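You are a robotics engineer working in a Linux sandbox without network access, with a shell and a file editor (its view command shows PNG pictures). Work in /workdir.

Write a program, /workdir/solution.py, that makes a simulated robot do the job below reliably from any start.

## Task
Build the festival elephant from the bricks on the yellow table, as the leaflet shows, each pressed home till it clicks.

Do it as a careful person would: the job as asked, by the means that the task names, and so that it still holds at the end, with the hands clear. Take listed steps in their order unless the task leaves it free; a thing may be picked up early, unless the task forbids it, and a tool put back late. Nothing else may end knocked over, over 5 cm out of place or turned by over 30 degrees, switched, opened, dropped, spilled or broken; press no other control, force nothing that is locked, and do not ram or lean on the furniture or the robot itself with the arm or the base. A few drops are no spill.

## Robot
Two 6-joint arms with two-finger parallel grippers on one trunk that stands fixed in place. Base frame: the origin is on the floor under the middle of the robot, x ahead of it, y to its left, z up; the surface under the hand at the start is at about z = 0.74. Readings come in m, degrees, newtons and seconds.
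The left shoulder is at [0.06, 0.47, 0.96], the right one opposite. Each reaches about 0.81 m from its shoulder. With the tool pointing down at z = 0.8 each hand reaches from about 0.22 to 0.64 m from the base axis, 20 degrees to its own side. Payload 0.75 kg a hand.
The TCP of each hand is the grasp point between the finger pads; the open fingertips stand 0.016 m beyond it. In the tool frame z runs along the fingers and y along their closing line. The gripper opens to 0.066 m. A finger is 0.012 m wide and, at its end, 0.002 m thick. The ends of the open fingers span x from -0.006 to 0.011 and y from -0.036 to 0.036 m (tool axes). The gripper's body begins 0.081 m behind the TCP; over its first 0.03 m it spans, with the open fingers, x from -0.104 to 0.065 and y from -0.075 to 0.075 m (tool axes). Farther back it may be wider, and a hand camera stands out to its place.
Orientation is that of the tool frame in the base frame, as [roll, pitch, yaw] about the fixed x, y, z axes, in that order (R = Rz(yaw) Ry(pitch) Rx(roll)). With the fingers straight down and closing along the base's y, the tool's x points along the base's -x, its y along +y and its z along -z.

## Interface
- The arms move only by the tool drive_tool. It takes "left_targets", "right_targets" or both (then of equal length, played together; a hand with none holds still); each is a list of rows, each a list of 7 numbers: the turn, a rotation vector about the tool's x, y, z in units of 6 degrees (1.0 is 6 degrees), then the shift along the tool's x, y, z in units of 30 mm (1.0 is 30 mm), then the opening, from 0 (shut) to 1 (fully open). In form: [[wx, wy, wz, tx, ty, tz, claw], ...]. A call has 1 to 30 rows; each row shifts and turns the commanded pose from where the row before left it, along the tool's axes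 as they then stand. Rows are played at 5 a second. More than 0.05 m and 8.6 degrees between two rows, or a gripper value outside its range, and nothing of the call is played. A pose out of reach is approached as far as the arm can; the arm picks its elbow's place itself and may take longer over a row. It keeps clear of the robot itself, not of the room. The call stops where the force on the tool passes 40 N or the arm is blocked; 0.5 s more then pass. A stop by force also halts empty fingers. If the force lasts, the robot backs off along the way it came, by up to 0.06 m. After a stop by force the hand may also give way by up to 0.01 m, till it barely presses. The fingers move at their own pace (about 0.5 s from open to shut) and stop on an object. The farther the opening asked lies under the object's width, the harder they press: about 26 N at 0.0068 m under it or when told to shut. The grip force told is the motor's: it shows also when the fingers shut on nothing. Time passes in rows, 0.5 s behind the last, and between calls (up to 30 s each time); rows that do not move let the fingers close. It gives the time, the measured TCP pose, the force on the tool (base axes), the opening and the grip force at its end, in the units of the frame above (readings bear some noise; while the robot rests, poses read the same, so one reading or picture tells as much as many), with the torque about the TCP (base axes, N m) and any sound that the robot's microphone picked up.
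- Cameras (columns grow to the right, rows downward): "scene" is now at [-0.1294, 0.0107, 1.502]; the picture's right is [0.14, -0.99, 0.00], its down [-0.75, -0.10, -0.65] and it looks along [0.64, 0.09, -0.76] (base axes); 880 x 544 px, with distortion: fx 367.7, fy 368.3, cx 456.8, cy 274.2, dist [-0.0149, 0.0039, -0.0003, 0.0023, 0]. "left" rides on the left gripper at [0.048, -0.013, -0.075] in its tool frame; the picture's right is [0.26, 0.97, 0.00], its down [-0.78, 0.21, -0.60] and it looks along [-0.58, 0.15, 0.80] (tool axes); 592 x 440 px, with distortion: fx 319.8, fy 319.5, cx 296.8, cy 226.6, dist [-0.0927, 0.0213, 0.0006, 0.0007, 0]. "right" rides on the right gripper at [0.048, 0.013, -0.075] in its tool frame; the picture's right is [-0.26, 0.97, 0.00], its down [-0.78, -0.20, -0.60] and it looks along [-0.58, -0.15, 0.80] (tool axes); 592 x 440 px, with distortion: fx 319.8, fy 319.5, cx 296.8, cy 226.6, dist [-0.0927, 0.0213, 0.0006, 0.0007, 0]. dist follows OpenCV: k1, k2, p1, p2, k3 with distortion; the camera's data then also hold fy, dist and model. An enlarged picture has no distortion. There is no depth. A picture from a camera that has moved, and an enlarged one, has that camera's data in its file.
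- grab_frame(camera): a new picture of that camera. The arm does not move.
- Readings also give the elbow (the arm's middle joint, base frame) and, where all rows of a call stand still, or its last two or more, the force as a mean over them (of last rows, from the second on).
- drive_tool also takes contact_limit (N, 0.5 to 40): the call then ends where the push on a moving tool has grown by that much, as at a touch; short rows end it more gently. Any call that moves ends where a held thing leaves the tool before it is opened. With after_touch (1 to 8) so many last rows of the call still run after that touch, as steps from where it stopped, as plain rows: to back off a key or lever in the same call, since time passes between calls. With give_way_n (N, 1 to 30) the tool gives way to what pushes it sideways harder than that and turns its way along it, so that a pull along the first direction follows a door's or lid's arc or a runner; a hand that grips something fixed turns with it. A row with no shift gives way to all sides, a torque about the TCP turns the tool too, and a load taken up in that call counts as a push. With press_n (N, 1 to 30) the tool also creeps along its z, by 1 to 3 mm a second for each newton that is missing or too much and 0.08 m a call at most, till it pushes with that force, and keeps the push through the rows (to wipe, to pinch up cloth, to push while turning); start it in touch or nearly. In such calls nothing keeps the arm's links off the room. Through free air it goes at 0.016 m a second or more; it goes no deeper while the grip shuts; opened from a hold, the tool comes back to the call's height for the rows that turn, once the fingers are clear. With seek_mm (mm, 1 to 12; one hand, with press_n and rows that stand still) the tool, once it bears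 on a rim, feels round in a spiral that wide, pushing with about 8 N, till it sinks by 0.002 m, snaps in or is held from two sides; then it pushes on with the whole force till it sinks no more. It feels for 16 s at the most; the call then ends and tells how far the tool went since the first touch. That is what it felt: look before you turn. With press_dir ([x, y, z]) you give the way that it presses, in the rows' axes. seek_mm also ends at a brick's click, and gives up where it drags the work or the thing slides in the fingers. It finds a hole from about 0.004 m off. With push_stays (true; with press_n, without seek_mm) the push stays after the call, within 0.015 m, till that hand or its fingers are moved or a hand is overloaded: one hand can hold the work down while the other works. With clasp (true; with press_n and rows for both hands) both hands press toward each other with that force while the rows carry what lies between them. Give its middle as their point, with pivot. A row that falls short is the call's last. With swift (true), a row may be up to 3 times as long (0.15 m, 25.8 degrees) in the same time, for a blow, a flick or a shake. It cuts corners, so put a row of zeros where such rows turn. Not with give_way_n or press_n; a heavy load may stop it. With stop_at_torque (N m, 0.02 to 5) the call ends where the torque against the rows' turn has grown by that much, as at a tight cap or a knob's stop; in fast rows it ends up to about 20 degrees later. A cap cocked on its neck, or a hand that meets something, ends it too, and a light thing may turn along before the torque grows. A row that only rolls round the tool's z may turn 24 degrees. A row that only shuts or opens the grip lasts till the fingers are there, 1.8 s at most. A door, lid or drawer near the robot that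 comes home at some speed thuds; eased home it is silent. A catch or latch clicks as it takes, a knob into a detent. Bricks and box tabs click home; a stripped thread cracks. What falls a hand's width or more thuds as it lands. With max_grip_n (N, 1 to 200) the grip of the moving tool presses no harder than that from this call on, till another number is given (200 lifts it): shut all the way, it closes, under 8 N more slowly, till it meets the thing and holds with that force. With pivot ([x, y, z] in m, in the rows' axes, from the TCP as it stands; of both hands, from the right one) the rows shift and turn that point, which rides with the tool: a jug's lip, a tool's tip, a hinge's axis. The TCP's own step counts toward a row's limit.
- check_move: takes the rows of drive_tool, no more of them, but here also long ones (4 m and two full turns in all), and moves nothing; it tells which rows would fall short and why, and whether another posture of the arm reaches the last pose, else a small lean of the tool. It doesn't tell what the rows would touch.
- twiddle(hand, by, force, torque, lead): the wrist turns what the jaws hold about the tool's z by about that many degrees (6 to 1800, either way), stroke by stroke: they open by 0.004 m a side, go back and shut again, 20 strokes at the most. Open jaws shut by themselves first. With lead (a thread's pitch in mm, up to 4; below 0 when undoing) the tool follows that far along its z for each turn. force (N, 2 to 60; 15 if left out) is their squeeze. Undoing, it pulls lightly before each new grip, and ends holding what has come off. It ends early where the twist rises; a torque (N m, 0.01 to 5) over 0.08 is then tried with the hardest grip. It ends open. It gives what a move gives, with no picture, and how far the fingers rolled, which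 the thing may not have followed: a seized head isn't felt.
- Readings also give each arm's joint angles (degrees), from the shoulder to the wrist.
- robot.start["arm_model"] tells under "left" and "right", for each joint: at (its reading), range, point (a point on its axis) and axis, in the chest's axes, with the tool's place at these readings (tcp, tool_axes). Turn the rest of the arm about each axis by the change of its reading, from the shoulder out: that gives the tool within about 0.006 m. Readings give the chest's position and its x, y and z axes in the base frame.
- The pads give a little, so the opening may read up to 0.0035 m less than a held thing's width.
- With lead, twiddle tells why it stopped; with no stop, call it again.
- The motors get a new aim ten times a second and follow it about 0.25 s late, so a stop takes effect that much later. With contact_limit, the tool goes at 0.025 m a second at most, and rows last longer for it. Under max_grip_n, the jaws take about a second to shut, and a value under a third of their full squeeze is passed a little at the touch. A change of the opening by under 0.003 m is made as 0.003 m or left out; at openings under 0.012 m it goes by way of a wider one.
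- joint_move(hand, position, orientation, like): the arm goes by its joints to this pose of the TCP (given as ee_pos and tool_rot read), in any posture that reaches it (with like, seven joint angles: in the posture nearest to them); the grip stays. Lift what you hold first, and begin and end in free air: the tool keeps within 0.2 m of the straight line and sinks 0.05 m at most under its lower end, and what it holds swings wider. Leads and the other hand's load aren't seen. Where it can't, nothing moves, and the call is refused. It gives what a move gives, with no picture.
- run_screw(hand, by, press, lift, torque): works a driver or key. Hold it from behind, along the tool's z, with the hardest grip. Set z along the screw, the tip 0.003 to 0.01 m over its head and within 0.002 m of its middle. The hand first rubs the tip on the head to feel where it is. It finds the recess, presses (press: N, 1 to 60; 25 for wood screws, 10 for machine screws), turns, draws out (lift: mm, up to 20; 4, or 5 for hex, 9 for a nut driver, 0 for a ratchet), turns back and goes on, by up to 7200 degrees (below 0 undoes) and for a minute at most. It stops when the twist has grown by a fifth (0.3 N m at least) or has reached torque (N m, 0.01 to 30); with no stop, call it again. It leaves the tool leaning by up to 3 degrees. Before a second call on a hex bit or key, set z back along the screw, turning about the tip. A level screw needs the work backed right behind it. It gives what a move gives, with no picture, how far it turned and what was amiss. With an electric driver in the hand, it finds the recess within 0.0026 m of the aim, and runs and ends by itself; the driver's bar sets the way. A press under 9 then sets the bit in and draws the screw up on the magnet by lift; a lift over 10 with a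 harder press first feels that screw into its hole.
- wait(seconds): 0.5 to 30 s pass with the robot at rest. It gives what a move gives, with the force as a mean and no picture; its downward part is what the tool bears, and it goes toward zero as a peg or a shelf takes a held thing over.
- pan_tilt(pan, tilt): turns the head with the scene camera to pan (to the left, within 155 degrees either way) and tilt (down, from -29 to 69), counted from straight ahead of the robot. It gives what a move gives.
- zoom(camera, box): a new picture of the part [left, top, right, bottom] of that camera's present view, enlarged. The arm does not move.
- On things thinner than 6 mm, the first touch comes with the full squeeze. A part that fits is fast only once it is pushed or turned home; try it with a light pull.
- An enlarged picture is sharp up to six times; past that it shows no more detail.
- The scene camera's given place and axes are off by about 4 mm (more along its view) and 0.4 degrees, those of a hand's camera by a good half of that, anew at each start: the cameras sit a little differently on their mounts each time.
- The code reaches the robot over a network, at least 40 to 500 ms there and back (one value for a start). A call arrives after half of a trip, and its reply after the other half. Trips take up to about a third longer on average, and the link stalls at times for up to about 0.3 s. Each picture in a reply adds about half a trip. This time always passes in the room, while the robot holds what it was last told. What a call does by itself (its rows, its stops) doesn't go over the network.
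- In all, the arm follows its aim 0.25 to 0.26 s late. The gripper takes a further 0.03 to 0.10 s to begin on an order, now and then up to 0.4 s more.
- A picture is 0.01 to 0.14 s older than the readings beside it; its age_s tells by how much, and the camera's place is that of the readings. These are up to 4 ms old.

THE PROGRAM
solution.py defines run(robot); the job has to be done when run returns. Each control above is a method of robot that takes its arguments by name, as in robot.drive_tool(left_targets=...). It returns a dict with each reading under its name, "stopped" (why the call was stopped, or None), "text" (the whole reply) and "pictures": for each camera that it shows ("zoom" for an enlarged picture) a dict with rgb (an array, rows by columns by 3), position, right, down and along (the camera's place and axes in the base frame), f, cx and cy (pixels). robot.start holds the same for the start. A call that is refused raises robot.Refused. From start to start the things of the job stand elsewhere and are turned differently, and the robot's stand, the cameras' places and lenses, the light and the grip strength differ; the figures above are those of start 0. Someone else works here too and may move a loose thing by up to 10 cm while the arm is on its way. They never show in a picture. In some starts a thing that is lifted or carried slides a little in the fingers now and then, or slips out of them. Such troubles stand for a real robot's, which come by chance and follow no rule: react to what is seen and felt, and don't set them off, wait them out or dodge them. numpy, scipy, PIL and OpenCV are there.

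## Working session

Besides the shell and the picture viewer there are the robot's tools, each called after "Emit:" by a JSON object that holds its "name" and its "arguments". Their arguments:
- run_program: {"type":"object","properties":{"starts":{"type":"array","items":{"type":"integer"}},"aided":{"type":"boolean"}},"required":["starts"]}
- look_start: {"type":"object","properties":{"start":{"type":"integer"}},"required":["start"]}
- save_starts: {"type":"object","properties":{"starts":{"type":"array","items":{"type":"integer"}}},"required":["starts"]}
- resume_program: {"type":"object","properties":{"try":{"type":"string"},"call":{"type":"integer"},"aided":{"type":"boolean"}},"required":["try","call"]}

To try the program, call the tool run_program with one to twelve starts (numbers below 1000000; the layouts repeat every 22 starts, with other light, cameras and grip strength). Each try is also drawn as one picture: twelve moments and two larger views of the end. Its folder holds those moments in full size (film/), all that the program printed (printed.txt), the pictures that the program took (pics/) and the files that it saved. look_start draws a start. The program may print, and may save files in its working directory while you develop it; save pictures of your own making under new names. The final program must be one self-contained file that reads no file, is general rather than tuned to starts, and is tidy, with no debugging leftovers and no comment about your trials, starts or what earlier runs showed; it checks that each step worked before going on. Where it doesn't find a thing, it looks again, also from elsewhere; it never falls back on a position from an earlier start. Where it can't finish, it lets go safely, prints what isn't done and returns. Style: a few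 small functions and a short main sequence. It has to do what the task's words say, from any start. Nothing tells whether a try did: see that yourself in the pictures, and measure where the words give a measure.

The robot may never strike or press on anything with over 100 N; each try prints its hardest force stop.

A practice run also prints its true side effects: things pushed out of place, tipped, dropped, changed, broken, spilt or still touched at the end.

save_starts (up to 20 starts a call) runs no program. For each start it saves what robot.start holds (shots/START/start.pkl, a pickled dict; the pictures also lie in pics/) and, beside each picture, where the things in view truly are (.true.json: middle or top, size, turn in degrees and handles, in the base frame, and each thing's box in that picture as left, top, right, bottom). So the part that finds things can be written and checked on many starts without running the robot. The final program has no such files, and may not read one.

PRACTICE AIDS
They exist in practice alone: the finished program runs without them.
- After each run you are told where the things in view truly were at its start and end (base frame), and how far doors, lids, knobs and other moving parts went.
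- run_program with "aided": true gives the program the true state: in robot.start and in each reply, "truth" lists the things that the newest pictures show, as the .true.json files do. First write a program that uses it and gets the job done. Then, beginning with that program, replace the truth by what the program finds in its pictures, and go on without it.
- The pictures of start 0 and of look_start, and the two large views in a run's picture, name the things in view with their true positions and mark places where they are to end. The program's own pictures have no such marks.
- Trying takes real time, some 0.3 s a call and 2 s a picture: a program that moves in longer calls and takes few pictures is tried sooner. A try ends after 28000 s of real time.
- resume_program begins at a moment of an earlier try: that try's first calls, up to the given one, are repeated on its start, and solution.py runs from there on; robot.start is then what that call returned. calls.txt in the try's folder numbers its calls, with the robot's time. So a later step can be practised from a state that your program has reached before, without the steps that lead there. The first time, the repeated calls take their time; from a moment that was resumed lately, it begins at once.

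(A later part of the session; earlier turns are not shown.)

```bash
cd /workdir && cat dev/act.py | head -520
```

```text
# ---------------------------------------------------------------- handling

HOVER = 0.0068  # of a brick's underside over its seat, just clear of the studs
SEATED = 0.0037  # below this height the studs have entered it
HOME = 0.0025  # a click that is heard above this height comes from another brick


def sight(table, arm, model, guess, reach):
    """The pose of a thing near the guess, as the hand's camera sees it."""
    view = arm.look()
    view.blockers += [] if model is table.stage else table.walls(table.plate)
    fit = locate(view, model, guess, reach)
    if fit.quality < 0.62: dump('sight', view, guess, model.main.name)  #DBG
    log('sight', model.main.name, round(fit.quality, 2), tw(gapT(guess, fit.pose)))  #DBG
    if fit.quality < (0.55 if model.upright else 0.35):
        raise Setback(f'the {model.main.name} is not where it was seen')
    return fit.pose


def view_from(table, arm, model, pose, T):
    """Bring the empty hand down from above to about the pose T, and find the thing that the survey saw at this pose."""
    T, safe = arm.chain.within(T @ turn(0, max(0, -15 - tilt_of(T)), 0), 0.565), table.summit(0.06)
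    arm.command(arm.chain.joints(raised(T, max(0.0, safe - T[2, 3]))))
    if T[2, 3] < safe - 0.003:
        arm.glide(T)
    return arm.calibrate(sight(table, arm, model, pose, 0.035), pose, table.doubt)


class Load:
    """A brick that is picked up, and how it sits in the fingers."""

    def __init__(self, table, brick, grasp):
        self.table, self.arm, self.part, self.grasp = table, grasp.arm, brick.part, grasp
        arm, hold, model = grasp.arm, grasp.hold, brick.part.model
        B = view_from(table, arm, model, brick.pose, backed(brick.pose @ hold, 0.07))
        arm.opening = grasp.width + SPARE
        arm.glide(backed(B @ hold, 0.032))
        B = arm.calibrate(sight(table, arm, model, B, 0.02), brick.pose, table.doubt)
        for k in range(5):
            off = twist(inv(B @ hold) @ arm.pose)[3:]
            log('off', tw(inv(B @ hold) @ arm.pose))  #DBG
            if (abs(off + (0, 0, 0.0002)) < (0.0025, 0.0025, 0.0018)).all():
                break
            if k:
                arm.approach(B @ hold, -0.006 * (B @ hold)[:3, 2], 0.6)
            else:
                if abs(off[1]) > 0.004:
                    arm.move(backed(B @ hold, 0.028))
                arm.move(backed(B @ hold, 0.0012))
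            B = sight(table, arm, model, B, 0.02)
        arm.grip(0)
        if abs(arm.width - grasp.width + 0.001) > 0.004:
            raise Setback(f'the fingers missed the {self.part.name}')
        self.held, self.origin = inv(arm.pose) @ B, brick.pose
        self.held[1, 3] = np.clip(self.held[1, 3], -0.0015, 0.0015)  # the fingers centre it
        log('gripped', arm.width, tw(gapT(brick.pose, B)))  #DBG

    def find(self, view):
        """Measure the brick in the fingers, where it may have slid."""
        if not self.holds():
            raise Setback(f'the {self.part.name} slipped out')
        guess, model = self.arm.pose @ self.held, self.part.model
        fit = track(view, model, guess, 0.004, NEAR)
        if fit.quality < 0.66:
            tips = self.arm.pose @ flat(0, 0, 0.012)
            slid = [tips @ turn(0, a, 0) @ flat(0, 0, z) @ inv(tips) @ guess for a in range(-24, 25, 8) for z in (0, 0.004)]
            fit = best([fit] + [track(view, model, T, 0.01, 2 * NEAR, 1, 0.001) for T in slid])
        self.q = fit.quality  #DBG
        if fit.quality < 0.5:
            dump('held', view, guess, self.part.name)  #DBG
            raise Setback(f'the {self.part.name} cannot be made out in the fingers')
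        self.held = inv(self.arm.pose) @ fit.pose
        view.blockers.append(hull(carry(fit.pose, self.part.envelope * 1.06)))

    def holds(self):
        return self.arm.opening == 0 and self.arm.width > self.grasp.width - 0.006

    def carry_over(self, B):
        """Bring the brick to this pose, as low as what lies on the way allows."""
        T = B @ inv(self.held)
        track = np.array([self.arm.chain.forward(q)[:2, 3] for q in self.arm.path(self.arm.q, self.arm.chain.joints(T))])
        passes = norm(track - self.table.plate[:2, 3], axis=1).min() < 0.2
        hang = max(P[2, 3] - carry(P @ self.held, self.part.envelope)[:, 2].min() for P in (T, self.arm.pose))
        self.arm.cross(T, (self.table.summit(0.02) if passes else TABLE + 0.044) + hang)

    def lay(self, place):
        arm = self.arm
        self.carry_over(raised(place, 0.025))
        if self.part.model.upright:
            self.find(arm.look())
        T = place @ inv(self.held)
        arm.move(raised(T, 0.006))
        arm.move(raised(T, -0.003))
        log('laid', tw(inv(T) @ arm.pose), arm.force)  #DBG
        self.release()

    def release(self):
        """Open just a little at first, so that the fingertips can't jam between studs beside the brick."""
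        self.arm.grip(self.grasp.width + 0.002)
        self.arm.move(backed(self.arm.pose, 0.008))
        self.arm.opening = self.grasp.width + SPARE
        self.arm.glide(backed(self.arm.pose, 0.035))
        self.arm.grip(OPEN)


class Fitting:
    """Sets a held brick on its seat and presses it in."""

    def __init__(self, load, step, seat):
        self.load, self.arm, self.seat, self.aside = load, load.arm, seat, step.away * 0.007
        self.stage, self.plate, self.quality = load.table.stage, load.table.plate, 1.0
        self.found_seated = apart(load.origin, self.plate @ seat)[0] < 0.008
        self.arm.click, self.down = np.inf, TABLE  # down: the tool's height with the brick home

    def tool(self, lift, aside=0.0, shift=(0, 0)):
        return self.plate @ flat(aside + shift[0], shift[1], lift) @ self.seat @ inv(self.load.held)

    def look(self, *guesses):
        """Measure the brick and the plate in one picture; returns the offsets."""
        view = self.arm.look()
        self.load.find(view)
        fit = best(track(view, self.stage, T, 0.005, LOOSE) for T in (self.plate, *guesses))
        if fit.quality < self.quality - 0.04:
            fit = best([fit, locate(view, self.stage, self.plate, 0.025)])
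        shift, angle = apart(fit.pose @ self.seat, self.plate @ self.seat)
        if fit.quality < 0.56 or (shift > 0.009 or angle > 3) and not guesses:
            log('plate', round(fit.quality, 2), tw(gapT(self.plate, fit.pose)))  #DBG
            dump('plate', view, self.plate, self.load.table.built)  #DBG
            raise Setback('the plate is not where it was seen')
        log('first', tw(gapT(self.plate @ self.seat, fit.pose @ self.seat))) if self.quality == 1 else 0  #DBG
        self.quality, self.plate = fit
        log('  q %.2f %.2f' % (self.load.q, fit.quality), tw(inv(self.plate @ self.seat) @ self.arm.pose @ self.load.held), 'H', tw(self.load.grasp.hold @ self.load.held), 'F', self.arm.force)  #DBG
        return self.offsets()

    def offsets(self):
        """How far the brick's studs are from their places, along the plate's axes."""
        studs = self.load.part.studs * (1, 1, 0)
        return carry(inv(self.plate) @ self.arm.pose @ self.load.held, studs) - carry(self.seat, studs)

    def height(self):
        return self.offsets()[:, 2].mean()

    def line_up(self, shift):
        """Hover right over the studs; tells whether that was reached, or the brick is found to stick on them."""
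        for k in range(6):
            back = self.plate[:3, 0] * self.aside + (0, 0, 0.008)
            self.arm.approach(self.tool(HOVER, 0, shift), back, 0.9 if k == 0 else 0.6)
            off = self.look()
            miss = norm(off[:, :2] - shift, axis=1).max()
            if miss < 0.0005 + 0.00008 * k and off[:, 2].min() > 0.0048 and self.height() < 0.0085 or self.height() < HOME:
                return True
        return False

    def on_studs(self, force):
        """Whether the pushed brick stands on the studs. A picture would swallow a click, so it has to be at rest first."""
        if self.height() > 0.003:
            self.arm.listen()
        if self.height() <= 0.003 or self.clicked():
            return False
        miss = norm(self.look()[:, :2], axis=1).max()
        return self.height() > SEATED and (force > 10 or miss > 0.0008)

    def press(self):
        """Lower the brick and push; tells whether it went on its seat. If not, it is lifted off again."""
        self.arm.move(raised(self.arm.pose, min(0, 0.002 - self.height())))
        self.down = self.arm.pose[2, 3] - self.height()
        log('lowered')  #DBG
        with suppress(Setback):
            if any(map(self.on_studs, self.arm.push(30, self.down + HOME, self.down - 0.0015))):
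                self.arm.move(raised(self.arm.pose, 0.01))
                return False
        return True

    def clicked(self):
        return self.arm.click < self.down + HOME

    def set_on(self):
        """Bring the brick on its seat and press it in, as far as the grip bears that."""
        if self.found_seated:
            self.found_seated = self.look()[:, 2].mean() <= SEATED
        if not self.found_seated:
            self.load.carry_over(raised(self.plate @ self.seat, 0.05))
            self.look()
            self.arm.move(self.tool(0.017, self.aside))
            self.look()
        for k in range(10):
            if apart(self.load.grasp.hold @ self.load.held, np.eye(4))[1] > 12 or self.load.held[2, 3] > 0.031:
                raise Setback(f'the {self.load.part.name} has slid too far in the fingers')
            shift = 0.0005 * (k > 1) * np.array([np.cos(2.4 * k), np.sin(2.4 * k)])
            if (self.height() <= SEATED or self.line_up(shift)) and self.press():
                return
        raise Setback(f'the {self.load.part.name} does not go on its studs')

    def check_seat(self, height):
        """See that the brick, which has been let go, sits on its seat and at most this high."""
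        view, part = self.arm.look(), self.load.part
        fit = track(view, part.model, self.plate @ self.seat, 0.005, 2 * NEAR)
        view.blockers.append(hull(carry(fit.pose, part.envelope * 1.06)))
        self.plate = track(view, self.stage, self.plate, 0.005, LOOSE).pose
        off = (inv(self.plate @ self.seat) @ fit.pose)[:3, 3]
        log('seat', round(fit.quality, 2), tw(inv(self.plate @ self.seat) @ fit.pose))  #DBG
        if fit.quality < 0.55 or norm(off[:2]) > 0.004 or off[2] > height:
            raise Setback(f'the {part.name} is not on its seat')

    def thumb(self):
        """Press the brick home with the fingertips on its studs, which bear more than the grip."""
        arm, part, self.arm.click = self.arm, self.load.part, np.inf
        log('THUMB', part.name)  #DBG
        for dx in (0, PITCH, -PITCH) if part.half[0] > 0.02 else (0, 0):
            self.check_seat(STUD)
            T = self.plate @ self.seat @ frame(part.studs.mean(0) + (dx, 0, 0.018), self.load.grasp.hold[:3, :3])
            arm.grip(0.014)
            arm.move(raised(T, 0.012))
            arm.move(T)
            with suppress(Setback):
                list(arm.push(35))
            arm.move(raised(T, 0.03))
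            arm.grip(OPEN)
            if arm.click < np.inf:
                return
        self.check_seat(HOME)
        print(f'No click was heard from the {part.name}, but it is down on its seat and was pressed as hard as is safe.')


def put_on(table, step, brick, grasp, seat):
    load = Load(table, brick, grasp)
    fitting = Fitting(load, step, seat)
    try:
        fitting.set_on()
    except Setback:
        if fitting.found_seated or load.arm.click < np.inf:
            load.release()
        elif load.holds():
            load.lay(load.origin)
        raise
    load.release()
    if not fitting.clicked():
        fitting.thumb()


def check_plate(table, arm):
    """Look along the plate with the empty hand, to see that it is still in its place."""
    options = [frame((*table.plate[:2, 3], max(table.summit(0.06), 0.84))) @ turn(0, 0, bearing(table.plate[:, 0]) + yaw)
               @ DOWN @ flat(0.05, 0, 0) for yaw in (0, 180)]
    if apart(view_from(table, arm, table.stage, table.plate, arm.chain.easiest(options)), table.plate)[0] > 0.008:
        raise Setback('the plate has moved')


def draw(table, model, pose, tug):
    """Set the fingertips on a thing, or round it, and draw it along the table."""
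    arm, hold = tug.arm, tug.hold
    pose = view_from(table, arm, model, pose, raised(backed(pose @ hold, 0.06), 0.025))
    T, arm.opening = pose @ hold, tug.opening
    arm.glide(raised(T, 0.035))
    arm.move(raised(T, 0.008))
    arm.move(T)
    log('set', tw(gapT(T, arm.pose)), arm.force)  #DBG
    arm.look() if EXTRA else 0  #DBG
    if tug.shut:
        arm.grip(0)
        log('shut', arm.width)  #DBG
        arm.look() if EXTRA else 0  #DBG
    arm.glide(*[frame(tug.shift * t) @ T for t in np.linspace(0, 1, int(norm(tug.shift) / 0.03) + 2)[1:]])
    log('slid', tw(gapT(frame(tug.shift) @ T, arm.pose)), arm.force)  #DBG
    arm.look() if EXTRA else 0  #DBG
    arm.grip(tug.opening)
    arm.glide(raised(arm.pose, 0.05))
    arm.grip(OPEN)


# ---------------------------------------------------------------- the job

def relay(table, brick, arms, builder, merit, avoid=False):
    """Lay the brick on a place of merit; tells whether a way was found."""
    way = relay_way(table, brick, arms, builder, merit, avoid)
    if way:
        log('RELAY', brick.part.name, brick.pose[:2, 3], 'roll %d' % apart(way[0].roll, np.eye(4))[1], way[0].arm.hand, 't%d' % round(tilt_of(way[0].hold)), way[1][:2, 3])  #DBG
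        Load(table, brick, way[0]).lay(way[1])
    return bool(way)


def loosen(table, brick, arms, builder, avoid=False, depth=2):
    """Draw a brick that can't be lifted to a better place, or clear the way for that; tells whether a way was found."""
    way = not grasps(table, brick, arms) and tug_way(table, brick, arms)
    if not way:
        return False
    tug, lane = way
    if blocking := table.bricks_on(lane, brick):
        if depth and clear_away(table, blocking, arms, builder, lane | avoid, depth - 1):
            return True
        if not table.doubt:  # else the neighbours are nudged aside
            return False
    log('TUG', brick.part.name, brick.pose[:2, 3], tug.arm.hand, 't%d' % round(tilt_of(tug.hold)), 'yaw %d' % bearing(tug.hold[:, 0]), tug.shut, tug.shift[:2])  #DBG
    draw(table, brick.part.model, brick.pose, tug)
    return True


def clear_away(table, bricks, arms, builder, lane, depth=2):
    """One move that gets one of these bricks out of the lane; tells whether a way was found."""
    bricks = sorted(bricks, key=lambda b: min(span(arm, b.pose[:3, 3]) for arm in arms))

    def merit(P):
        return 0.3 * (abs(span(builder, P) - 0.39) > 0.14)

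    return (any(relay(table, b, arms, builder, merit, grown(lane, 0.015)) for b in bricks)
            or any(loosen(table, b, arms, builder, lane, depth) for b in bricks))


def bring_plate(table, arms):
    """One move that gets the plate to a place that is handy for one arm."""
    for arm, shift, lane in plate_ways(table, arms)[:30]:
        hold, blocking = plate_touch(table, arm, shift), table.bricks_on(lane)
        if hold is not None and not blocking:
            log('PLATE', arm.hand, table.plate[:2, 3], 't%d' % round(tilt_of(hold)), shift[:2])  #DBG
            return draw(table, table.stage, table.plate, Tug(arm, hold, OPEN, False, shift))
        if hold is not None and clear_away(table, blocking, arms, arm, lane):
            return
    raise Setback('the plate cannot be brought within reach')


def bring_brick(table, arms, wanted, builder):
    """One move that gets one of these bricks nearer to being taken by the builder."""
    wanted = sorted(wanted, key=lambda b: span(builder, b.pose[:3, 3]))
    shared = np.maximum(*(span(arm, GRID) for arm in arms)) < 0.62

    def merit(P):
        return np.where(abs(span(builder, P) - 0.41) < 0.135, 0, np.inf)

    if not (any(relay(table, b, arms, builder, merit) for b in wanted)
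            or any(loosen(table, b, arms, builder) for b in wanted)
            or clear_away(table, table.bricks_on(shared, wanted[0]), arms, builder, shared)):
        raise Setback(f'no way is found to take the {wanted[0].part.name}')


def look_over(robot, arms, built, doubt):
    """Survey the table from the head, with the arms out of the way."""
    for arm in arms:
        arm.park()
    table = Survey(overview(robot), built, doubt)
    log('SURVEY', built, 'plate q %.2f' % table.fit.quality, table.plate[:2, 3], len(table.bricks), [(b.part.name, b.part.rest[:3, 2].round(), tw(b.pose)) for b in table.bricks if b.part.form == 'tumbled' or b.pose[2, 3] != TABLE], 'unknown', [GRID[u].mean(0)[:2] for u in table.unknown])  #DBG
    return table


def lookouts(table, arms):
    """Arms and poses that show the top of the work, what the head can't make out, and what is behind platform and work."""
    spots, (x, y) = [GRID[blob].mean(0) for blob in table.unknown], table.plate[:2, 3]
    arm, lean = arms[int(y < 0)], RANDOM.uniform(-22, 22, 2) * (table.doubt > 1)
    eye = raised(table.plate, max(table.summit(0) - TABLE, 0.07)) @ turn(*lean, 0) @ flat(0, 0, 0.15)
    yield arm, arm.chain.easiest([eye @ turn(0, 0, yaw) @ DOWN @ turn(0, 13, 0) @ frame(-arm.mount[:3, 3]) for yaw in (90, -90)])
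    views = [(*P[:2], bearing(P - arms[int(P[1] < 0)].chain.shoulder)) for P in spots]
    views += [(0.22, side * out, side * 165) for out in (0.06, 0.33) for side in (1, -1)]
    views += [(x + 0.06, y - 0.03 * np.sign(y), 100 * np.sign(y))]
    views += [(0.28, side * out, side * 95) for out in (0.02, 0.25) for side in (1, -1)]
    for x, y, yaw in views:
        arm, whim = arms[int(y < 0)], RANDOM.uniform(-1, 1, 3) * min(table.doubt, 2)
        T = flat(x + 0.01 * whim[0], y + 0.02 * whim[1], 0.95, yaw - 15 * abs(whim[2]) * np.sign(y)) @ DOWN
        if arm.chain.stretch(T) < 0.76:
            yield arm, arm.chain.within(T, 0.57)


def look_for(table, arms, part):
    """The bricks to deal with next: fallen ones, else those of this part. Where the head shows none, the hands search."""
    for arm, T in lookouts(table, arms):
        if part not in table.missing() or not table.doubt and any(b.part is part for b in table.bricks):
            break
        for each in arms:
            each.park()
        arm.command(arm.chain.joints(T))
        table.add(Survey(arm.look(), table.built, head=table).bricks)
        log('SWEEP', arm.hand, T[:2, 3], [(b.part.name, b.pose[:3, 3]) for b in table.bricks if b.part.upright is part])  #DBG
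        arm.park()
    fallen = [b for b in table.bricks if b.part.form == 'tumbled' or table.over_plate(b.pose[:3, 3]) or b.pose[2, 2] < 0.99]
    if found := fallen or [b for b in table.bricks if b.part is part]:
        return found
    raise Setback(f'the {part.name} is not to be seen')


def advance(table, arms):
    """Do the next thing that is needed; tells whether that put a brick on."""
    step = LEAFLET[table.built]
    seat = (table.plate @ step.slot)[:3, 3]
    builder, other = sorted(arms, key=lambda arm: span(arm, seat))
    suits = handy(table.plate[:3, 3], builder, other, 0.04)
    if not (suits or table.built and 0.28 < span(builder, seat) < 0.55 and seat[0] > 0.27):
        bring_plate(table, arms)
        return False
    wanted = look_for(table, arms, step.part)
    if way := direct_way(table, step, wanted, builder):
        if not table.over_plate(way[0].pose[:3, 3]):
            check_plate(table, builder)
        log('PUT', table.built, step.part.name, way[1].arm.hand, way[0].pose[:2, 3])  #DBG
        put_on(table, step, *way)
    else:
        bring_brick(table, arms, wanted, builder)
    return bool(way)


def recover(arms):
    """Let go and lift the hands off the table."""
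    for arm in arms:
        with suppress(Setback, arm.robot.Refused):
            if arm.pose[2, 3] < 0.95:
                arm.grip(arm.width + 0.008)
                arm.glide(raised(arm.pose, 0.06))
                arm.grip(OPEN)


def build(robot, arms):
    """Work on till all bricks are on or nothing helps any more; returns how many are on."""
    built = setbacks = moves = 0
    while built < len(LEAFLET) and setbacks < 14 and moves < 30:
        try:
            if advance(look_over(robot, arms, built, setbacks), arms):
                built, setbacks, moves = built + 1, 0, 0
            moves += 1
        except Exception as why:
            print(f'Looking again: {why}')
            log('!!', why, '' if isinstance(why, (Setback, robot.Refused)) else __import__('traceback').format_exc())  #DBG
            setbacks += 1
            recover(arms)
    return built


def report(robot, arms, built):
    """Take the hands away, compare the work with the leaflet and print what isn't done."""
    faults = [f'the {step.part.name} is not on' for step in LEAFLET[built:]]
    try:
        table = look_over(robot, arms, built, 0)
        log('FINAL', [round(float(quality(table.view, table.stage, table.fit.pose, k)), 2) for k in range(built + 1)])  #DBG
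        if table.fit.quality < 0.6:
            faults.append('the model does not look as the leaflet shows')
    except (Setback, robot.Refused) as why:
        faults.append(f'the last check, as {why}')
    print('Not done: ' + '; '.join(faults) if faults else 'The elephant is built.')


def run(robot):
    robot = Spy(robot)  #DBG
    arms = [Arm(robot, hand) for hand in ('left', 'right')]
    robot.pan_tilt(pan=0, tilt=52)
    report(robot, arms, build(robot, arms))
```

```bash
cd /workdir && cat dev/arms.py dev/plan.py
```

```text
# ---------------------------------------------------------------- arms

DOWN = frame(R=np.diag([-1.0, 1.0, -1.0]))
OPEN = 0.066
JOINTS, SIX = [0, 1, 3, 4, 5, 6], np.arange(6)
# Degrees by which each joint comes to rest above its command, after turning down and after turning up.
LAG = np.array([[0.12, 1.9, 0.9, 0.2, 0.1, 0.2], [-0.12, 0.25, 0.0, -0.2, -0.1, -0.2]])
NOISE = np.array([0.012, 0.012, 0.015, 0.003, 0.003, 0.002])  # of a sighting against the survey
STIFFNESS = np.array([1.05, 4.6, 4.0, 0.7, 1.7, 0.7])  # N m per degree


class Chain:
    """The kinematics of one arm, in degrees and in the base frame. Its bias: six joint offsets (radians) and a shift."""

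    def __init__(self, start, hand):
        m = start['arm_model'][hand]
        chest = frame(start['chest position'], np.array(start['chest axes']).T)
        self.at, self.range = np.array(m['at'])[JOINTS], np.array(m['range'])[JOINTS]
        self.points = carry(chest, np.array(m['point'])[JOINTS])
        self.axes = np.array(m['axis'])[JOINTS] @ chest[:3, :3].T
        self.axes /= norm(self.axes, axis=1, keepdims=True)
        self.tool = chest @ frame(m['tcp'], Rot.from_matrix(np.array(m['tool_axes']).T).as_matrix())
        self.wrist, self.bias = carry(inv(self.tool), self.points[4]), np.zeros(9)

    @property
    def shoulder(self):
        return self.points[1] + self.bias[6:]

    def links(self, q):
        T, angles = [frame(self.bias[6:])], np.radians(q - self.at) + self.bias[:6]
        for p, R in zip(self.points, Rot.from_rotvec(self.axes * angles[:, None]).as_matrix()):
            T.append(T[-1] @ frame(p - R @ p, R))
        return np.array(T[1:])

    def forward(self, q):
        return self.links(q)[-1] @ self.tool

    def jacobian(self, q):
        """The tool's turn and shift for a radian of each joint."""
        L = self.links(q)
        axes = np.einsum('nij,nj->ni', L[:, :3, :3], self.axes)
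        points = np.einsum('nij,nj->ni', L[:, :3, :3], self.points) + L[:, :3, 3]
        return np.c_[axes, np.cross(axes, (L[-1] @ self.tool)[:3, 3] - points)].T

    def stretch(self, T):
        return norm(carry(T, self.wrist) - self.shoulder)

    def within(self, T, stretch):
        out = carry(T, self.wrist) - self.shoulder
        return frame(out * min(0, stretch / norm(out) - 1)) @ T

    def joints(self, T, q=None):
        """The joint angles for the pose, or for one as near to it as the arm's length allows."""
        T = self.within(T, 0.595)
        if q is None:
            out = carry(T, self.wrist) - self.shoulder
            q = np.array([-bearing(out), 25, 60, 0, 70, wrap(bearing(T[:, 1]) - 90 - bearing(out))])
        for _ in range(30):
            step = np.degrees(np.linalg.lstsq(self.jacobian(q), gap(self.forward(q), T), rcond=1e-3)[0])
            q = q + step * min(1, 20 / (abs(step).max() + 1e-9))
            if abs(step).max() < 1e-3:
                break
        return np.r_[q[:5], wrap(q[5])]

    def easiest(self, poses):
        return min(poses, key=lambda T: abs(self.joints(T)[5]))

    def reaches(self, T, stretch=0.572, bend=15):
        """Whether the pose is reached with at most this stretch of the arm and at least this bend of the wrist."""
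        if not 0.2 < self.stretch(T) < stretch:
            return False
        q = self.joints(T)
        return (abs(q - self.range.mean(1)) < np.ptp(self.range, axis=1) / 2 - (5, 1.5, 5, 100, 5, 15)).all() and q[4] > bend


def finger_solids(tool, width):
    return [hull(carry(tool, np.vstack([box((-0.008, 0.008), (width / 2 - 0.001, width / 2 + 0.004), (0.018,)),
                                        box((-0.024, 0.024), (width / 2 - 0.001, width / 2 + 0.036), (-0.062,))]) * (1, s, 1)))
            for s in (-1, 1)]


def hand_points(width):
    """Points on the fingers and points on the rest of the hand, in the tool's frame."""
    fingers = [box(np.array([-1, 0, 1]) * (0.006 + 0.018 * t), np.array([-1, 1]) * (width / 2 + 0.002 + 0.021 * t),
                   (0.018 - 0.068 * t,)) for t in np.linspace(0, 1.3, 12)]
    body = [box((-0.025, 0.025), np.linspace(-0.076, 0.076, 7), (-0.077, -0.1)),
            box((0.04, 0.062), (-0.025, 0, 0.025), (-0.065, -0.085)),
            box((-0.108, -0.085, -0.06), (-0.022, 0, 0.022), (-0.087, -0.11)),
            box((-0.035, 0.035), (-0.03, 0, 0.03), (-0.13, -0.16, -0.2))]
    return np.vstack(fingers), np.vstack(body)


def clearance(tool, width, solids):
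    """How far the hand stays from the solids, less an allowance for its wobble. Its body has to keep off the table."""
    fingers, body = hand_points(width)
    P = np.vstack([fingers, body])
    if carry(tool, body)[:, 2].min() < TABLE + 0.01:
        return -0.01
    return (solids.distance(carry(tool, P)) - 0.06 * norm(P, axis=1)).min()


class Arm:
    """One arm. The robot reads and is commanded by the chain of its motors; the true chain is learned from pictures."""

    def __init__(self, robot, hand):
        self.robot, self.hand, self.motors, self.chain = robot, hand, Chain(robot.start, hand), Chain(robot.start, hand)
        self.opening, self.lag = OPEN, LAG.copy()
        self.click = np.inf  # the tool's height at the last click, unless something has popped off since
        usual = self.motors.joints(flat(0.42, self.motors.shoulder[1] / 2, 0.8) @ DOWN)
        self.equations = [np.c_[np.diag(1 / np.radians([3, 2, 2, 6, 3, 3])), np.zeros((6, 4))],
                          np.c_[self.motors.jacobian(usual)[3:], np.eye(3), np.zeros(3)] / 0.008]
        self.read(robot.start)
        self.aim, self.mount = self.q, inv(self.pose) @ camera(robot.start['pictures'][hand])

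    def read(self, reply):
        h = self.hand
        told = frame(reply[h + '_ee_pos'], Rot.from_euler('xyz', reply[h + '_tool_rot'], degrees=True).as_matrix())
        self.q = self.motors.joints(told, np.array(reply[h + '_joint angles'])[JOINTS])
        self.width, self.force = reply[h + '_width'], np.array(reply[h + '_force'])
        heard = str(reply.get('heard'))
        self.click = np.inf if 'pop' in heard else self.pose[2, 3] if 'click' in heard else self.click
        if reply['stopped']:
            self.aim = self.q
            raise Setback(f"the {h} hand was stopped: {reply['stopped']}")

    @property
    def pose(self):
        return self.chain.forward(self.q)

    def calibrate(self, seen, known, doubt):
        """Learn from where a thing is seen and where it is known to be; returns the seen pose, corrected.

        The thing may have been moved, so a wide gap is only believed when it shows again after a new survey."""
        if norm((seen - known)[:3, 3]) > 0.013 + 0.008 * doubt:
            raise Setback('a thing seems to have moved')
        J, relative = self.chain.jacobian(self.q), inv(self.pose) @ seen
        A = np.c_[np.r_[J[:3], J[3:] + np.cross(J[:3].T, (seen - self.pose)[:3, 3]).T], np.eye(6)[:, 3:]]
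        self.equations.append(np.c_[A, gap(seen, known) + A @ self.chain.bias] / NOISE[:, None])
        E = np.vstack(self.equations)
        weight = np.ones(len(E))
        for _ in range(6):
            self.chain.bias = np.linalg.solve(E[:, :9].T * weight @ E[:, :9], E[:, :9].T * weight @ E[:, 9])
            weight[9:] = 1 / (1 + (E[9:, :9] @ self.chain.bias - E[9:, 9]) ** 2 / 4)
        log('  bias', np.degrees(self.chain.bias[:6]).round(1), (self.chain.bias[6:] * 1000).round(1)) if len(self.equations) % 6 == 3 else 0  #DBG
        return self.pose @ relative

    def drive(self, rows, **how):
        rows = [[float(v) for v in row] + [float(self.opening / OPEN)] for row in rows]
        self.read(self.robot.drive_tool(**{self.hand + '_targets': rows}, **how))

    def command(self, q):
        q = np.clip(q, *(self.motors.range + (0.5, -0.5)).T)
        T = self.motors.forward(q)
        reply = self.robot.joint_move(hand=self.hand, position=T[:3, 3].tolist(), like=np.insert(q, 2, 0).tolist(),
                                      orientation=Rot.from_matrix(T[:3, :3]).as_euler('xyz', degrees=True).tolist())
        self.aim = q
        self.read(reply)

    def step(self, goal, gain=0.0):
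        """A short move to these joint angles. Each joint is led by its lag, which is learned with this gain."""
        moves, way = abs(goal - self.q) > 0.04, (goal > self.q).astype(int)
        self.command(np.where(moves, goal - self.lag[way, SIX], self.aim))
        self.lag[way, SIX] += gain * moves * np.clip(self.q - goal, -0.7, 0.7)

    def move(self, T):
        self.step(self.chain.joints(T, self.q))

    def approach(self, T, back, gain):
        """Come to the pose from one that is shifted by back, with every joint turning, which repeats most closely."""
        goal = self.chain.joints(T, self.q)
        off = self.chain.joints(frame(back) @ T, goal) - goal
        off = np.where(abs(off) > 0.02, np.sign(off), -1) * np.maximum(abs(off), (0.35, 0.4, 0.4, 0.5, 0.4, 0.5))
        self.command(goal + off - self.lag[(off > 0).astype(int), SIX])
        self.step(goal, gain)

    def path(self, a, b):
        """Joint angles from a to b, bent so that the tool's height changes evenly."""
        A, B = self.chain.forward(a), self.chain.forward(b)
        n = int(max(apart(A, B)[0] / 0.025, abs(b - a).max() / 6, apart(A, B)[1] / 6, (A - B)[2, 3] / 0.013)) + 1
        for t in np.arange(1, n + 1) / n:
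            q = a + t * (b - a)
            T = self.chain.forward(q)
            yield self.chain.joints(raised(T, A[2, 3] + t * (B - A)[2, 3] - T[2, 3]), q)

    def glide(self, *poses):
        """A long move through these poses."""
        rows, q, aim = [], self.q, self.aim
        for T in poses:
            for goal in self.path(q, self.chain.joints(T)):
                ahead = np.where(abs(goal - q) > 0.04, goal - LAG[(goal > q).astype(int), SIX], aim)
                shift, angle = apart(self.motors.forward(aim), self.motors.forward(ahead))
                n = int(max(shift / 0.046, angle / 8)) + 1
                steps = [self.motors.forward(aim + (ahead - aim) * i / n) for i in range(n + 1)]
                rows += [twist(inv(A) @ B) / np.repeat([np.radians(6), 0.03], 3) for A, B in zip(steps, steps[1:])]
                q, aim = goal, ahead
        for i in range(0, len(rows), 30):
            self.drive(rows[i:i + 30])
        self.aim = aim

    def cross(self, T, height):
        """Rise to this height of the tool, go over to the pose and come down on it."""
        self.glide(*[raised(P, max(0, height - P[2, 3])) for P in (self.pose, T)], T)

    def push(self, most, high=np.inf, low=TABLE):
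        """Press down harder and harder, up to the most force, and yield after each rise.

        It ends early at a click with the tool under high, and when it sinks under low, as the grip slides."""
        lead = -self.chain.jacobian(self.q)[5] / STIFFNESS
        rest = np.where([0, 1, 1, 0, 0, 0], self.q - LAG[1], self.aim)
        for force in range(7, 62, 6):
            self.command(rest + lead * force)
            log('press', force, self.force, '%.1f' % ((self.pose[2, 3] - low) * 1000))  #DBG
            if self.click < high or self.force[2] > (most if self.pose[2, 3] > low else 22):
                break
            yield force
        self.command(self.q - LAG.mean(0))

    def listen(self):
        self.read(self.robot.wait(seconds=1))

    def grip(self, opening):
        self.opening = min(opening, OPEN)
        self.drive([np.zeros(6)] * 2)

    def park(self):
        q = self.chain.joints(flat(0.30, self.chain.shoulder[1], 1.05) @ DOWN)
        if abs(q - self.q).max() > 5:
            if self.pose[2, 3] < 0.92:
                self.glide(raised(self.pose, 0.94 - self.pose[2, 3]))
            self.command(q)

    def look(self):
        pic = self.robot.grab_frame(camera=self.hand)['pictures'][self.hand]
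        told = camera(pic) @ inv(self.mount)
        self.q = self.motors.joints(told, self.q)
        return View(pic, finger_solids(self.pose, self.width), self.pose @ inv(told))


# ---------------------------------------------------------------- planning

Grasp = namedtuple('Grasp', 'cost arm hold width roll')  # hold: the tool's pose in the brick's frame
Tug = namedtuple('Tug', 'arm hold opening shut shift')  # shut: whether the fingers close on the thing
TILTS = (0, 10, -10, 20, -20, 30, -30, -37)
SHIFTS = list(product((0, PITCH, -PITCH), (0, 0.006)))  # of a grasp: along the brick, and up to clear the plate
SPARE = 0.016  # by which the fingers stand wider than a brick as they come down


def pinch(part, x, up, yaw, tilt):
    """The tool's pose on a brick, with the fingertips at its walls, tilted about their closing line."""
    height = max(part.top - 0.01, 0.009) + max(up, 0.0035 * abs(np.sin(np.radians(tilt))))
    return flat(x, 0, height, yaw) @ DOWN @ turn(0, tilt, 0) @ flat(0, 0, -0.012)


def tilt_of(T):
    return np.degrees(np.arcsin(np.clip(T[2, 0], -1, 1)))


def leaning(T):
    """The bearing to which the hand leans; for an upright hand, that of its camera."""
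    return bearing(T[:, 0]) + 180 * (tilt_of(T) > 3)


def backed(T, by):
    return T @ flat(0, 0, -by)


def righting(part, hold):
    """How a brick in this hold is to be laid, with the cost: a tumbled one is rolled as far upright as the hand can lean."""
    up = part.rest[:3, 2]
    axis = np.cross(up if up[2] > -0.99 else -hold[:3, 2], (0, 0, 1))
    for angle in range(90, 44 if part.top > 0.03 else 79, -5) if norm(axis) > 0.1 else ():
        roll = turn(*axis / norm(axis) * angle) @ flat(0, 0, -part.top / 2)
        roll = raised(roll, -carry(roll, part.envelope)[:, 2].min())
        if carry(roll @ hold, hand_points(OPEN)[1])[:, 2].min() > 0.012:
            return (90 - angle) / 15, roll
    return 6 * (part.form == 'tumbled'), np.eye(4)


def grasps(table, brick, arms, tilts=TILTS, shifts=SHIFTS):
    """The ways in which the brick can be taken, the easiest first."""
    part, solids, found = brick.part, table.obstacles(brick), []
    for yaw, tilt, (x, up) in product(range(0, 360, 90), tilts + (38, -48) * (part.form == 'tumbled'), shifts):
        hold, width = pinch(part, x, up, yaw, tilt), 2 * part.half[int(yaw % 180 == 0)]
        on_slope = part.upright.form == 'slope' and abs(part.rest[:3, 0] @ hold[:3, 1]) > 0.5
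        if width > 0.04 or on_slope or abs(x) > part.half[0] - 0.007 and x:
            continue
        T, (cost, roll) = brick.pose @ hold, righting(part, hold)
        room = min(clearance(T, width + SPARE, solids), clearance(backed(T, 0.06), OPEN, solids))
        cost += abs(tilt) / 40 + abs(x) / 0.03 + up / 0.002 + 100 * max(0, 0.012 - room) + (width < 0.02) / 2
        found += [Grasp(cost + abs(arm.chain.joints(T)[5]) / 400 + table.whim(), arm, hold, width, roll)
                  for arm in arms if room > 0 and arm.chain.reaches(T)]
    return sorted(found, key=lambda grasp: grasp.cost)


def direct_way(table, step, bricks, arm):
    """One of the bricks, a grasp and a pose on the plate with which the step is done in one carry; or None."""
    ways = []
    for brick in (b for b in bricks if b.part is step.part):
        for grasp, yaw in product(grasps(table, brick, [arm], (0,), [(0, 0)]), range(0, 360, step.part.period)):
            seat = step.slot @ turn(0, 0, yaw)
            T, (shift, angle) = table.plate @ seat @ grasp.hold, apart(brick.pose, table.plate @ seat)
            if abs((table.plate @ step.slot)[:3, 1] @ T[:3, 1]) > 0.9 and arm.chain.reaches(T, 0.568):
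                ways.append((grasp.cost + abs(arm.chain.joints(T)[5]) / 200 + angle * (shift < 0.008), brick, grasp, seat))
    return min(ways, key=lambda way: way[0])[1:] if ways else None


def span(arm, P):
    return norm(P[..., :2] - arm.chain.shoulder[:2], axis=-1)


def well_turned(part, place, builder):
    """Whether the builder can go on from there: with a slope either way round, with a tumbled brick by rolling it."""
    across = abs(np.sin(np.radians(bearing(place[:, 0]) - bearing(place[:3, 3] - builder.chain.shoulder))))
    if part.form == 'tumbled':  # the wrist rolls best to the side
        return place[2, 2] < 0.99 or (across < 0.6 if abs(part.rest[1, 2]) > 0.5 else across > 0.8)
    return part.period < 360 or across > 0.47


def relay_way(table, brick, arms, builder, merit, avoid=False):
    """A grasp and a free place to lay the brick. Merit rates points of the table; it is infinite where they won't do."""
    spacing, solids = table.spacing(brick, avoid), table.obstacles(brick)
    points, room = GRID[::8, ::8].reshape(-1, 3), spacing[::8, ::8].ravel()
    away = norm(points - brick.pose[:3, 3], axis=1)
    ample = norm(brick.part.half) + (0.11 if brick.part.form == 'tumbled' else 0.035)
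    cost = merit(points) + away + 20 * np.maximum(0, ample - room)
    usable = np.isfinite(cost) & (room > brick.part.half.min() + 0.02) & (points[:, 0] > 0.265) & (away > 0.02)
    rim, ways = brick.part.model.points[::4], []
    for grasp in grasps(table, brick, arms)[:24]:
        hold = grasp.roll @ grasp.hold
        near = np.flatnonzero(usable & (span(grasp.arm, points) < 0.57 + 0.2 * norm(hold[:2, 2])))
        for i, yaw in product(near[np.argsort(cost[near])][:150], (0, 30, -30, 60, -60, 90, -90)):
            heading = bearing(points[i] - grasp.arm.chain.shoulder) + yaw
            place = flat(*points[i], heading - leaning(hold) + 180) @ grasp.roll
            T = place @ grasp.hold
            if (well_turned(brick.part, place, builder) and grasp.arm.chain.stretch(T) < 0.572
                    and spacing[cell(carry(place, rim))].min() > 0.022
                    and clearance(T, grasp.width + SPARE, solids) > 0.01 and grasp.arm.chain.reaches(T)):
                ways.append((grasp.cost + cost[i], grasp, place))
                break
    return min(ways, key=lambda way: way[0])[1:] if ways else None


def sweep(bodies, shift, margin):
    """The cells that these bodies pass over as they slide."""
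    return grown(footprint([np.vstack([P, P + shift]) for P in bodies]), margin)


def handy(points, arm, other, slack=0.0):
    """Whether a plate there suits this arm and leaves room for the other to pass bricks over."""
    return (abs(span(arm, points) - 0.405) < 0.045 + slack) & (span(other, points) > 0.74 - slack) & (points[..., 0] > 0.34 - slack)


def plate_ways(table, arms):
    """Arms and shifts that would bring the plate to a handy place, the least work first."""
    here, bodies, ways = table.plate[:3, 3], table.stage.bulk(table.plate)[:1], []
    points = GRID[::10, ::10].reshape(-1, 3)
    for arm, other in (arms, arms[::-1]):
        passes = sum(span(arm, b.pose[:3, 3]) > 0.57 for b in table.bricks)
        shifts = points[handy(points, arm, other)] - here
        for shift in shifts[np.argsort(norm(shifts, axis=1))][:70]:
            lane = sweep(bodies, shift, 0.018)
            if not (footprint([bodies[0] + shift]) & table.large).any() and not any((lane & u).any() for u in table.unknown):
                ways.append((norm(shift) + 0.06 * len(table.bricks_on(lane)) + 0.03 * passes, arm, shift, lane))
    return [way[1:] for way in sorted(ways, key=lambda way: way[0])]


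def plate_touch(table, arm, shift):
    """The tool's pose on the plate, in the plate's frame, with both open fingertips on it; None if there is none."""
    solids, ways = table.obstacles(table.plate), []
    for x, y, yaw, tilt in product((0, 0.04, -0.04), (0, 0.036, -0.036), range(0, 360, 15), (0, -12, -24, -34, -42)):
        hold = flat(x, y, PLATE_H - 0.002, yaw) @ DOWN @ turn(0, tilt, 0) @ flat(0, 0, -0.018)
        T = table.plate @ hold
        if ((abs(carry(hold, box((0,), (-0.034, 0.034), (0.018,)))[:, :2]) < PLATE.half - 0.005).all()
                and arm.chain.stretch(T) < 0.56 and clearance(T, OPEN, solids) > 0.003):
            ways.append((np.hypot(x, y) / 0.02 - tilt / 30 + abs(wrap(bearing(-T[:, 0]) - bearing(T[:3, 3] - arm.chain.shoulder))) / 90, hold))
    holds = (hold for _, hold in sorted(ways, key=lambda way: way[0]))
    return next((h for h in holds if all(arm.chain.reaches(frame(s) @ table.plate @ h) for s in (0 * shift, shift))), None)


def tug_holds(part):
    """Holds for drawing a brick along, with their cost: pinched low, even askew, or hooked behind its side or end."""
    fold = 2 if part.half[0] > 0.02 else 4
    for yaw, tilt in product(range(0, 360, 10), (0, -25, -40, -50, 38)):
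        tool = DOWN @ turn(0, tilt, 0) @ flat(0, 0, -0.012)
        skew = abs(wrap(yaw * fold)) / fold * (part.form != 'round')
        if skew <= 30:
            for x in np.unique(np.array([-1, 0, 1]) * max(0, part.half[0] - 0.016)):
                yield skew / 30 + max(-tilt / 50, tilt / 8) + abs(x) / 0.1, flat(x, 0, 0.012, yaw) @ tool, 0.048 + 0.0006 * skew, True
        elif skew >= 60 and tilt <= -40:
            depth = part.half[1] / np.sin(np.radians(skew)) + 0.008
            yield 4.5 - skew / 30, turn(0, 0, yaw) @ flat(depth, 0, 0.02) @ tool, 0.02, False
        if fold == 2 and skew == 0 and tilt <= 0:
            yield 7, turn(0, 0, yaw) @ flat(part.half[0] + 0.012, 0, 0.02) @ tool, 0.012, False


def tug_way(table, brick, arms):
    """For a brick that can't be lifted where it lies: a way to draw it off, and the lane that has to be free for that."""
    solids, spacing, holds, ways = table.obstacles(*table.bricks), table.spacing(brick), [], []
    for arm, (cost, hold, opening, shut) in product(arms, tug_holds(brick.part)):
        T = brick.pose @ hold
        if arm.chain.reaches(T, 0.588) and clearance(T, opening, solids) > 0:
            holds.append((cost + 40 * max(0, arm.chain.stretch(T) - 0.56) + 3 * table.whim(), arm, hold, opening, shut))
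    for cost, arm, hold, opening, shut in sorted(holds, key=lambda h: h[0])[:24]:
        T = brick.pose @ hold
        fingers, body = (carry(T, P) for P in hand_points(opening))
        low = [P[P[:, 2] < TABLE + 0.03] for P in (fingers, body)] + brick.part.model.bulk(brick.pose)
        for yaw, length in product((0, 35, -35, 70, -70) if shut else (0,), (0.035, 0.07, 0.13)):
            shift = turn(0, 0, leaning(T) + yaw)[:3, 0] * length
            end, lane = brick.pose[:3, 3] + shift, sweep([P for P in low if len(P)], shift, 0.005)
            if (end[0] > 0.24 and all(clearance(frame(shift * t) @ T, opening, solids) > 0 for t in (0.5, 1))
                    and arm.chain.reaches(frame(shift) @ T, bend=7)):
                lack = max(0, span(arm, end) - 0.56) + max(0, 0.05 - spacing[cell(end)]) / 2
                work = 50 * lack + 8 * length + 2.5 * len(table.bricks_on(lane, brick))
                ways.append((cost + work, Tug(arm, hold, opening, shut, shift), lane))
    return min(ways, key=lambda way: way[0])[1:] if ways else None
```

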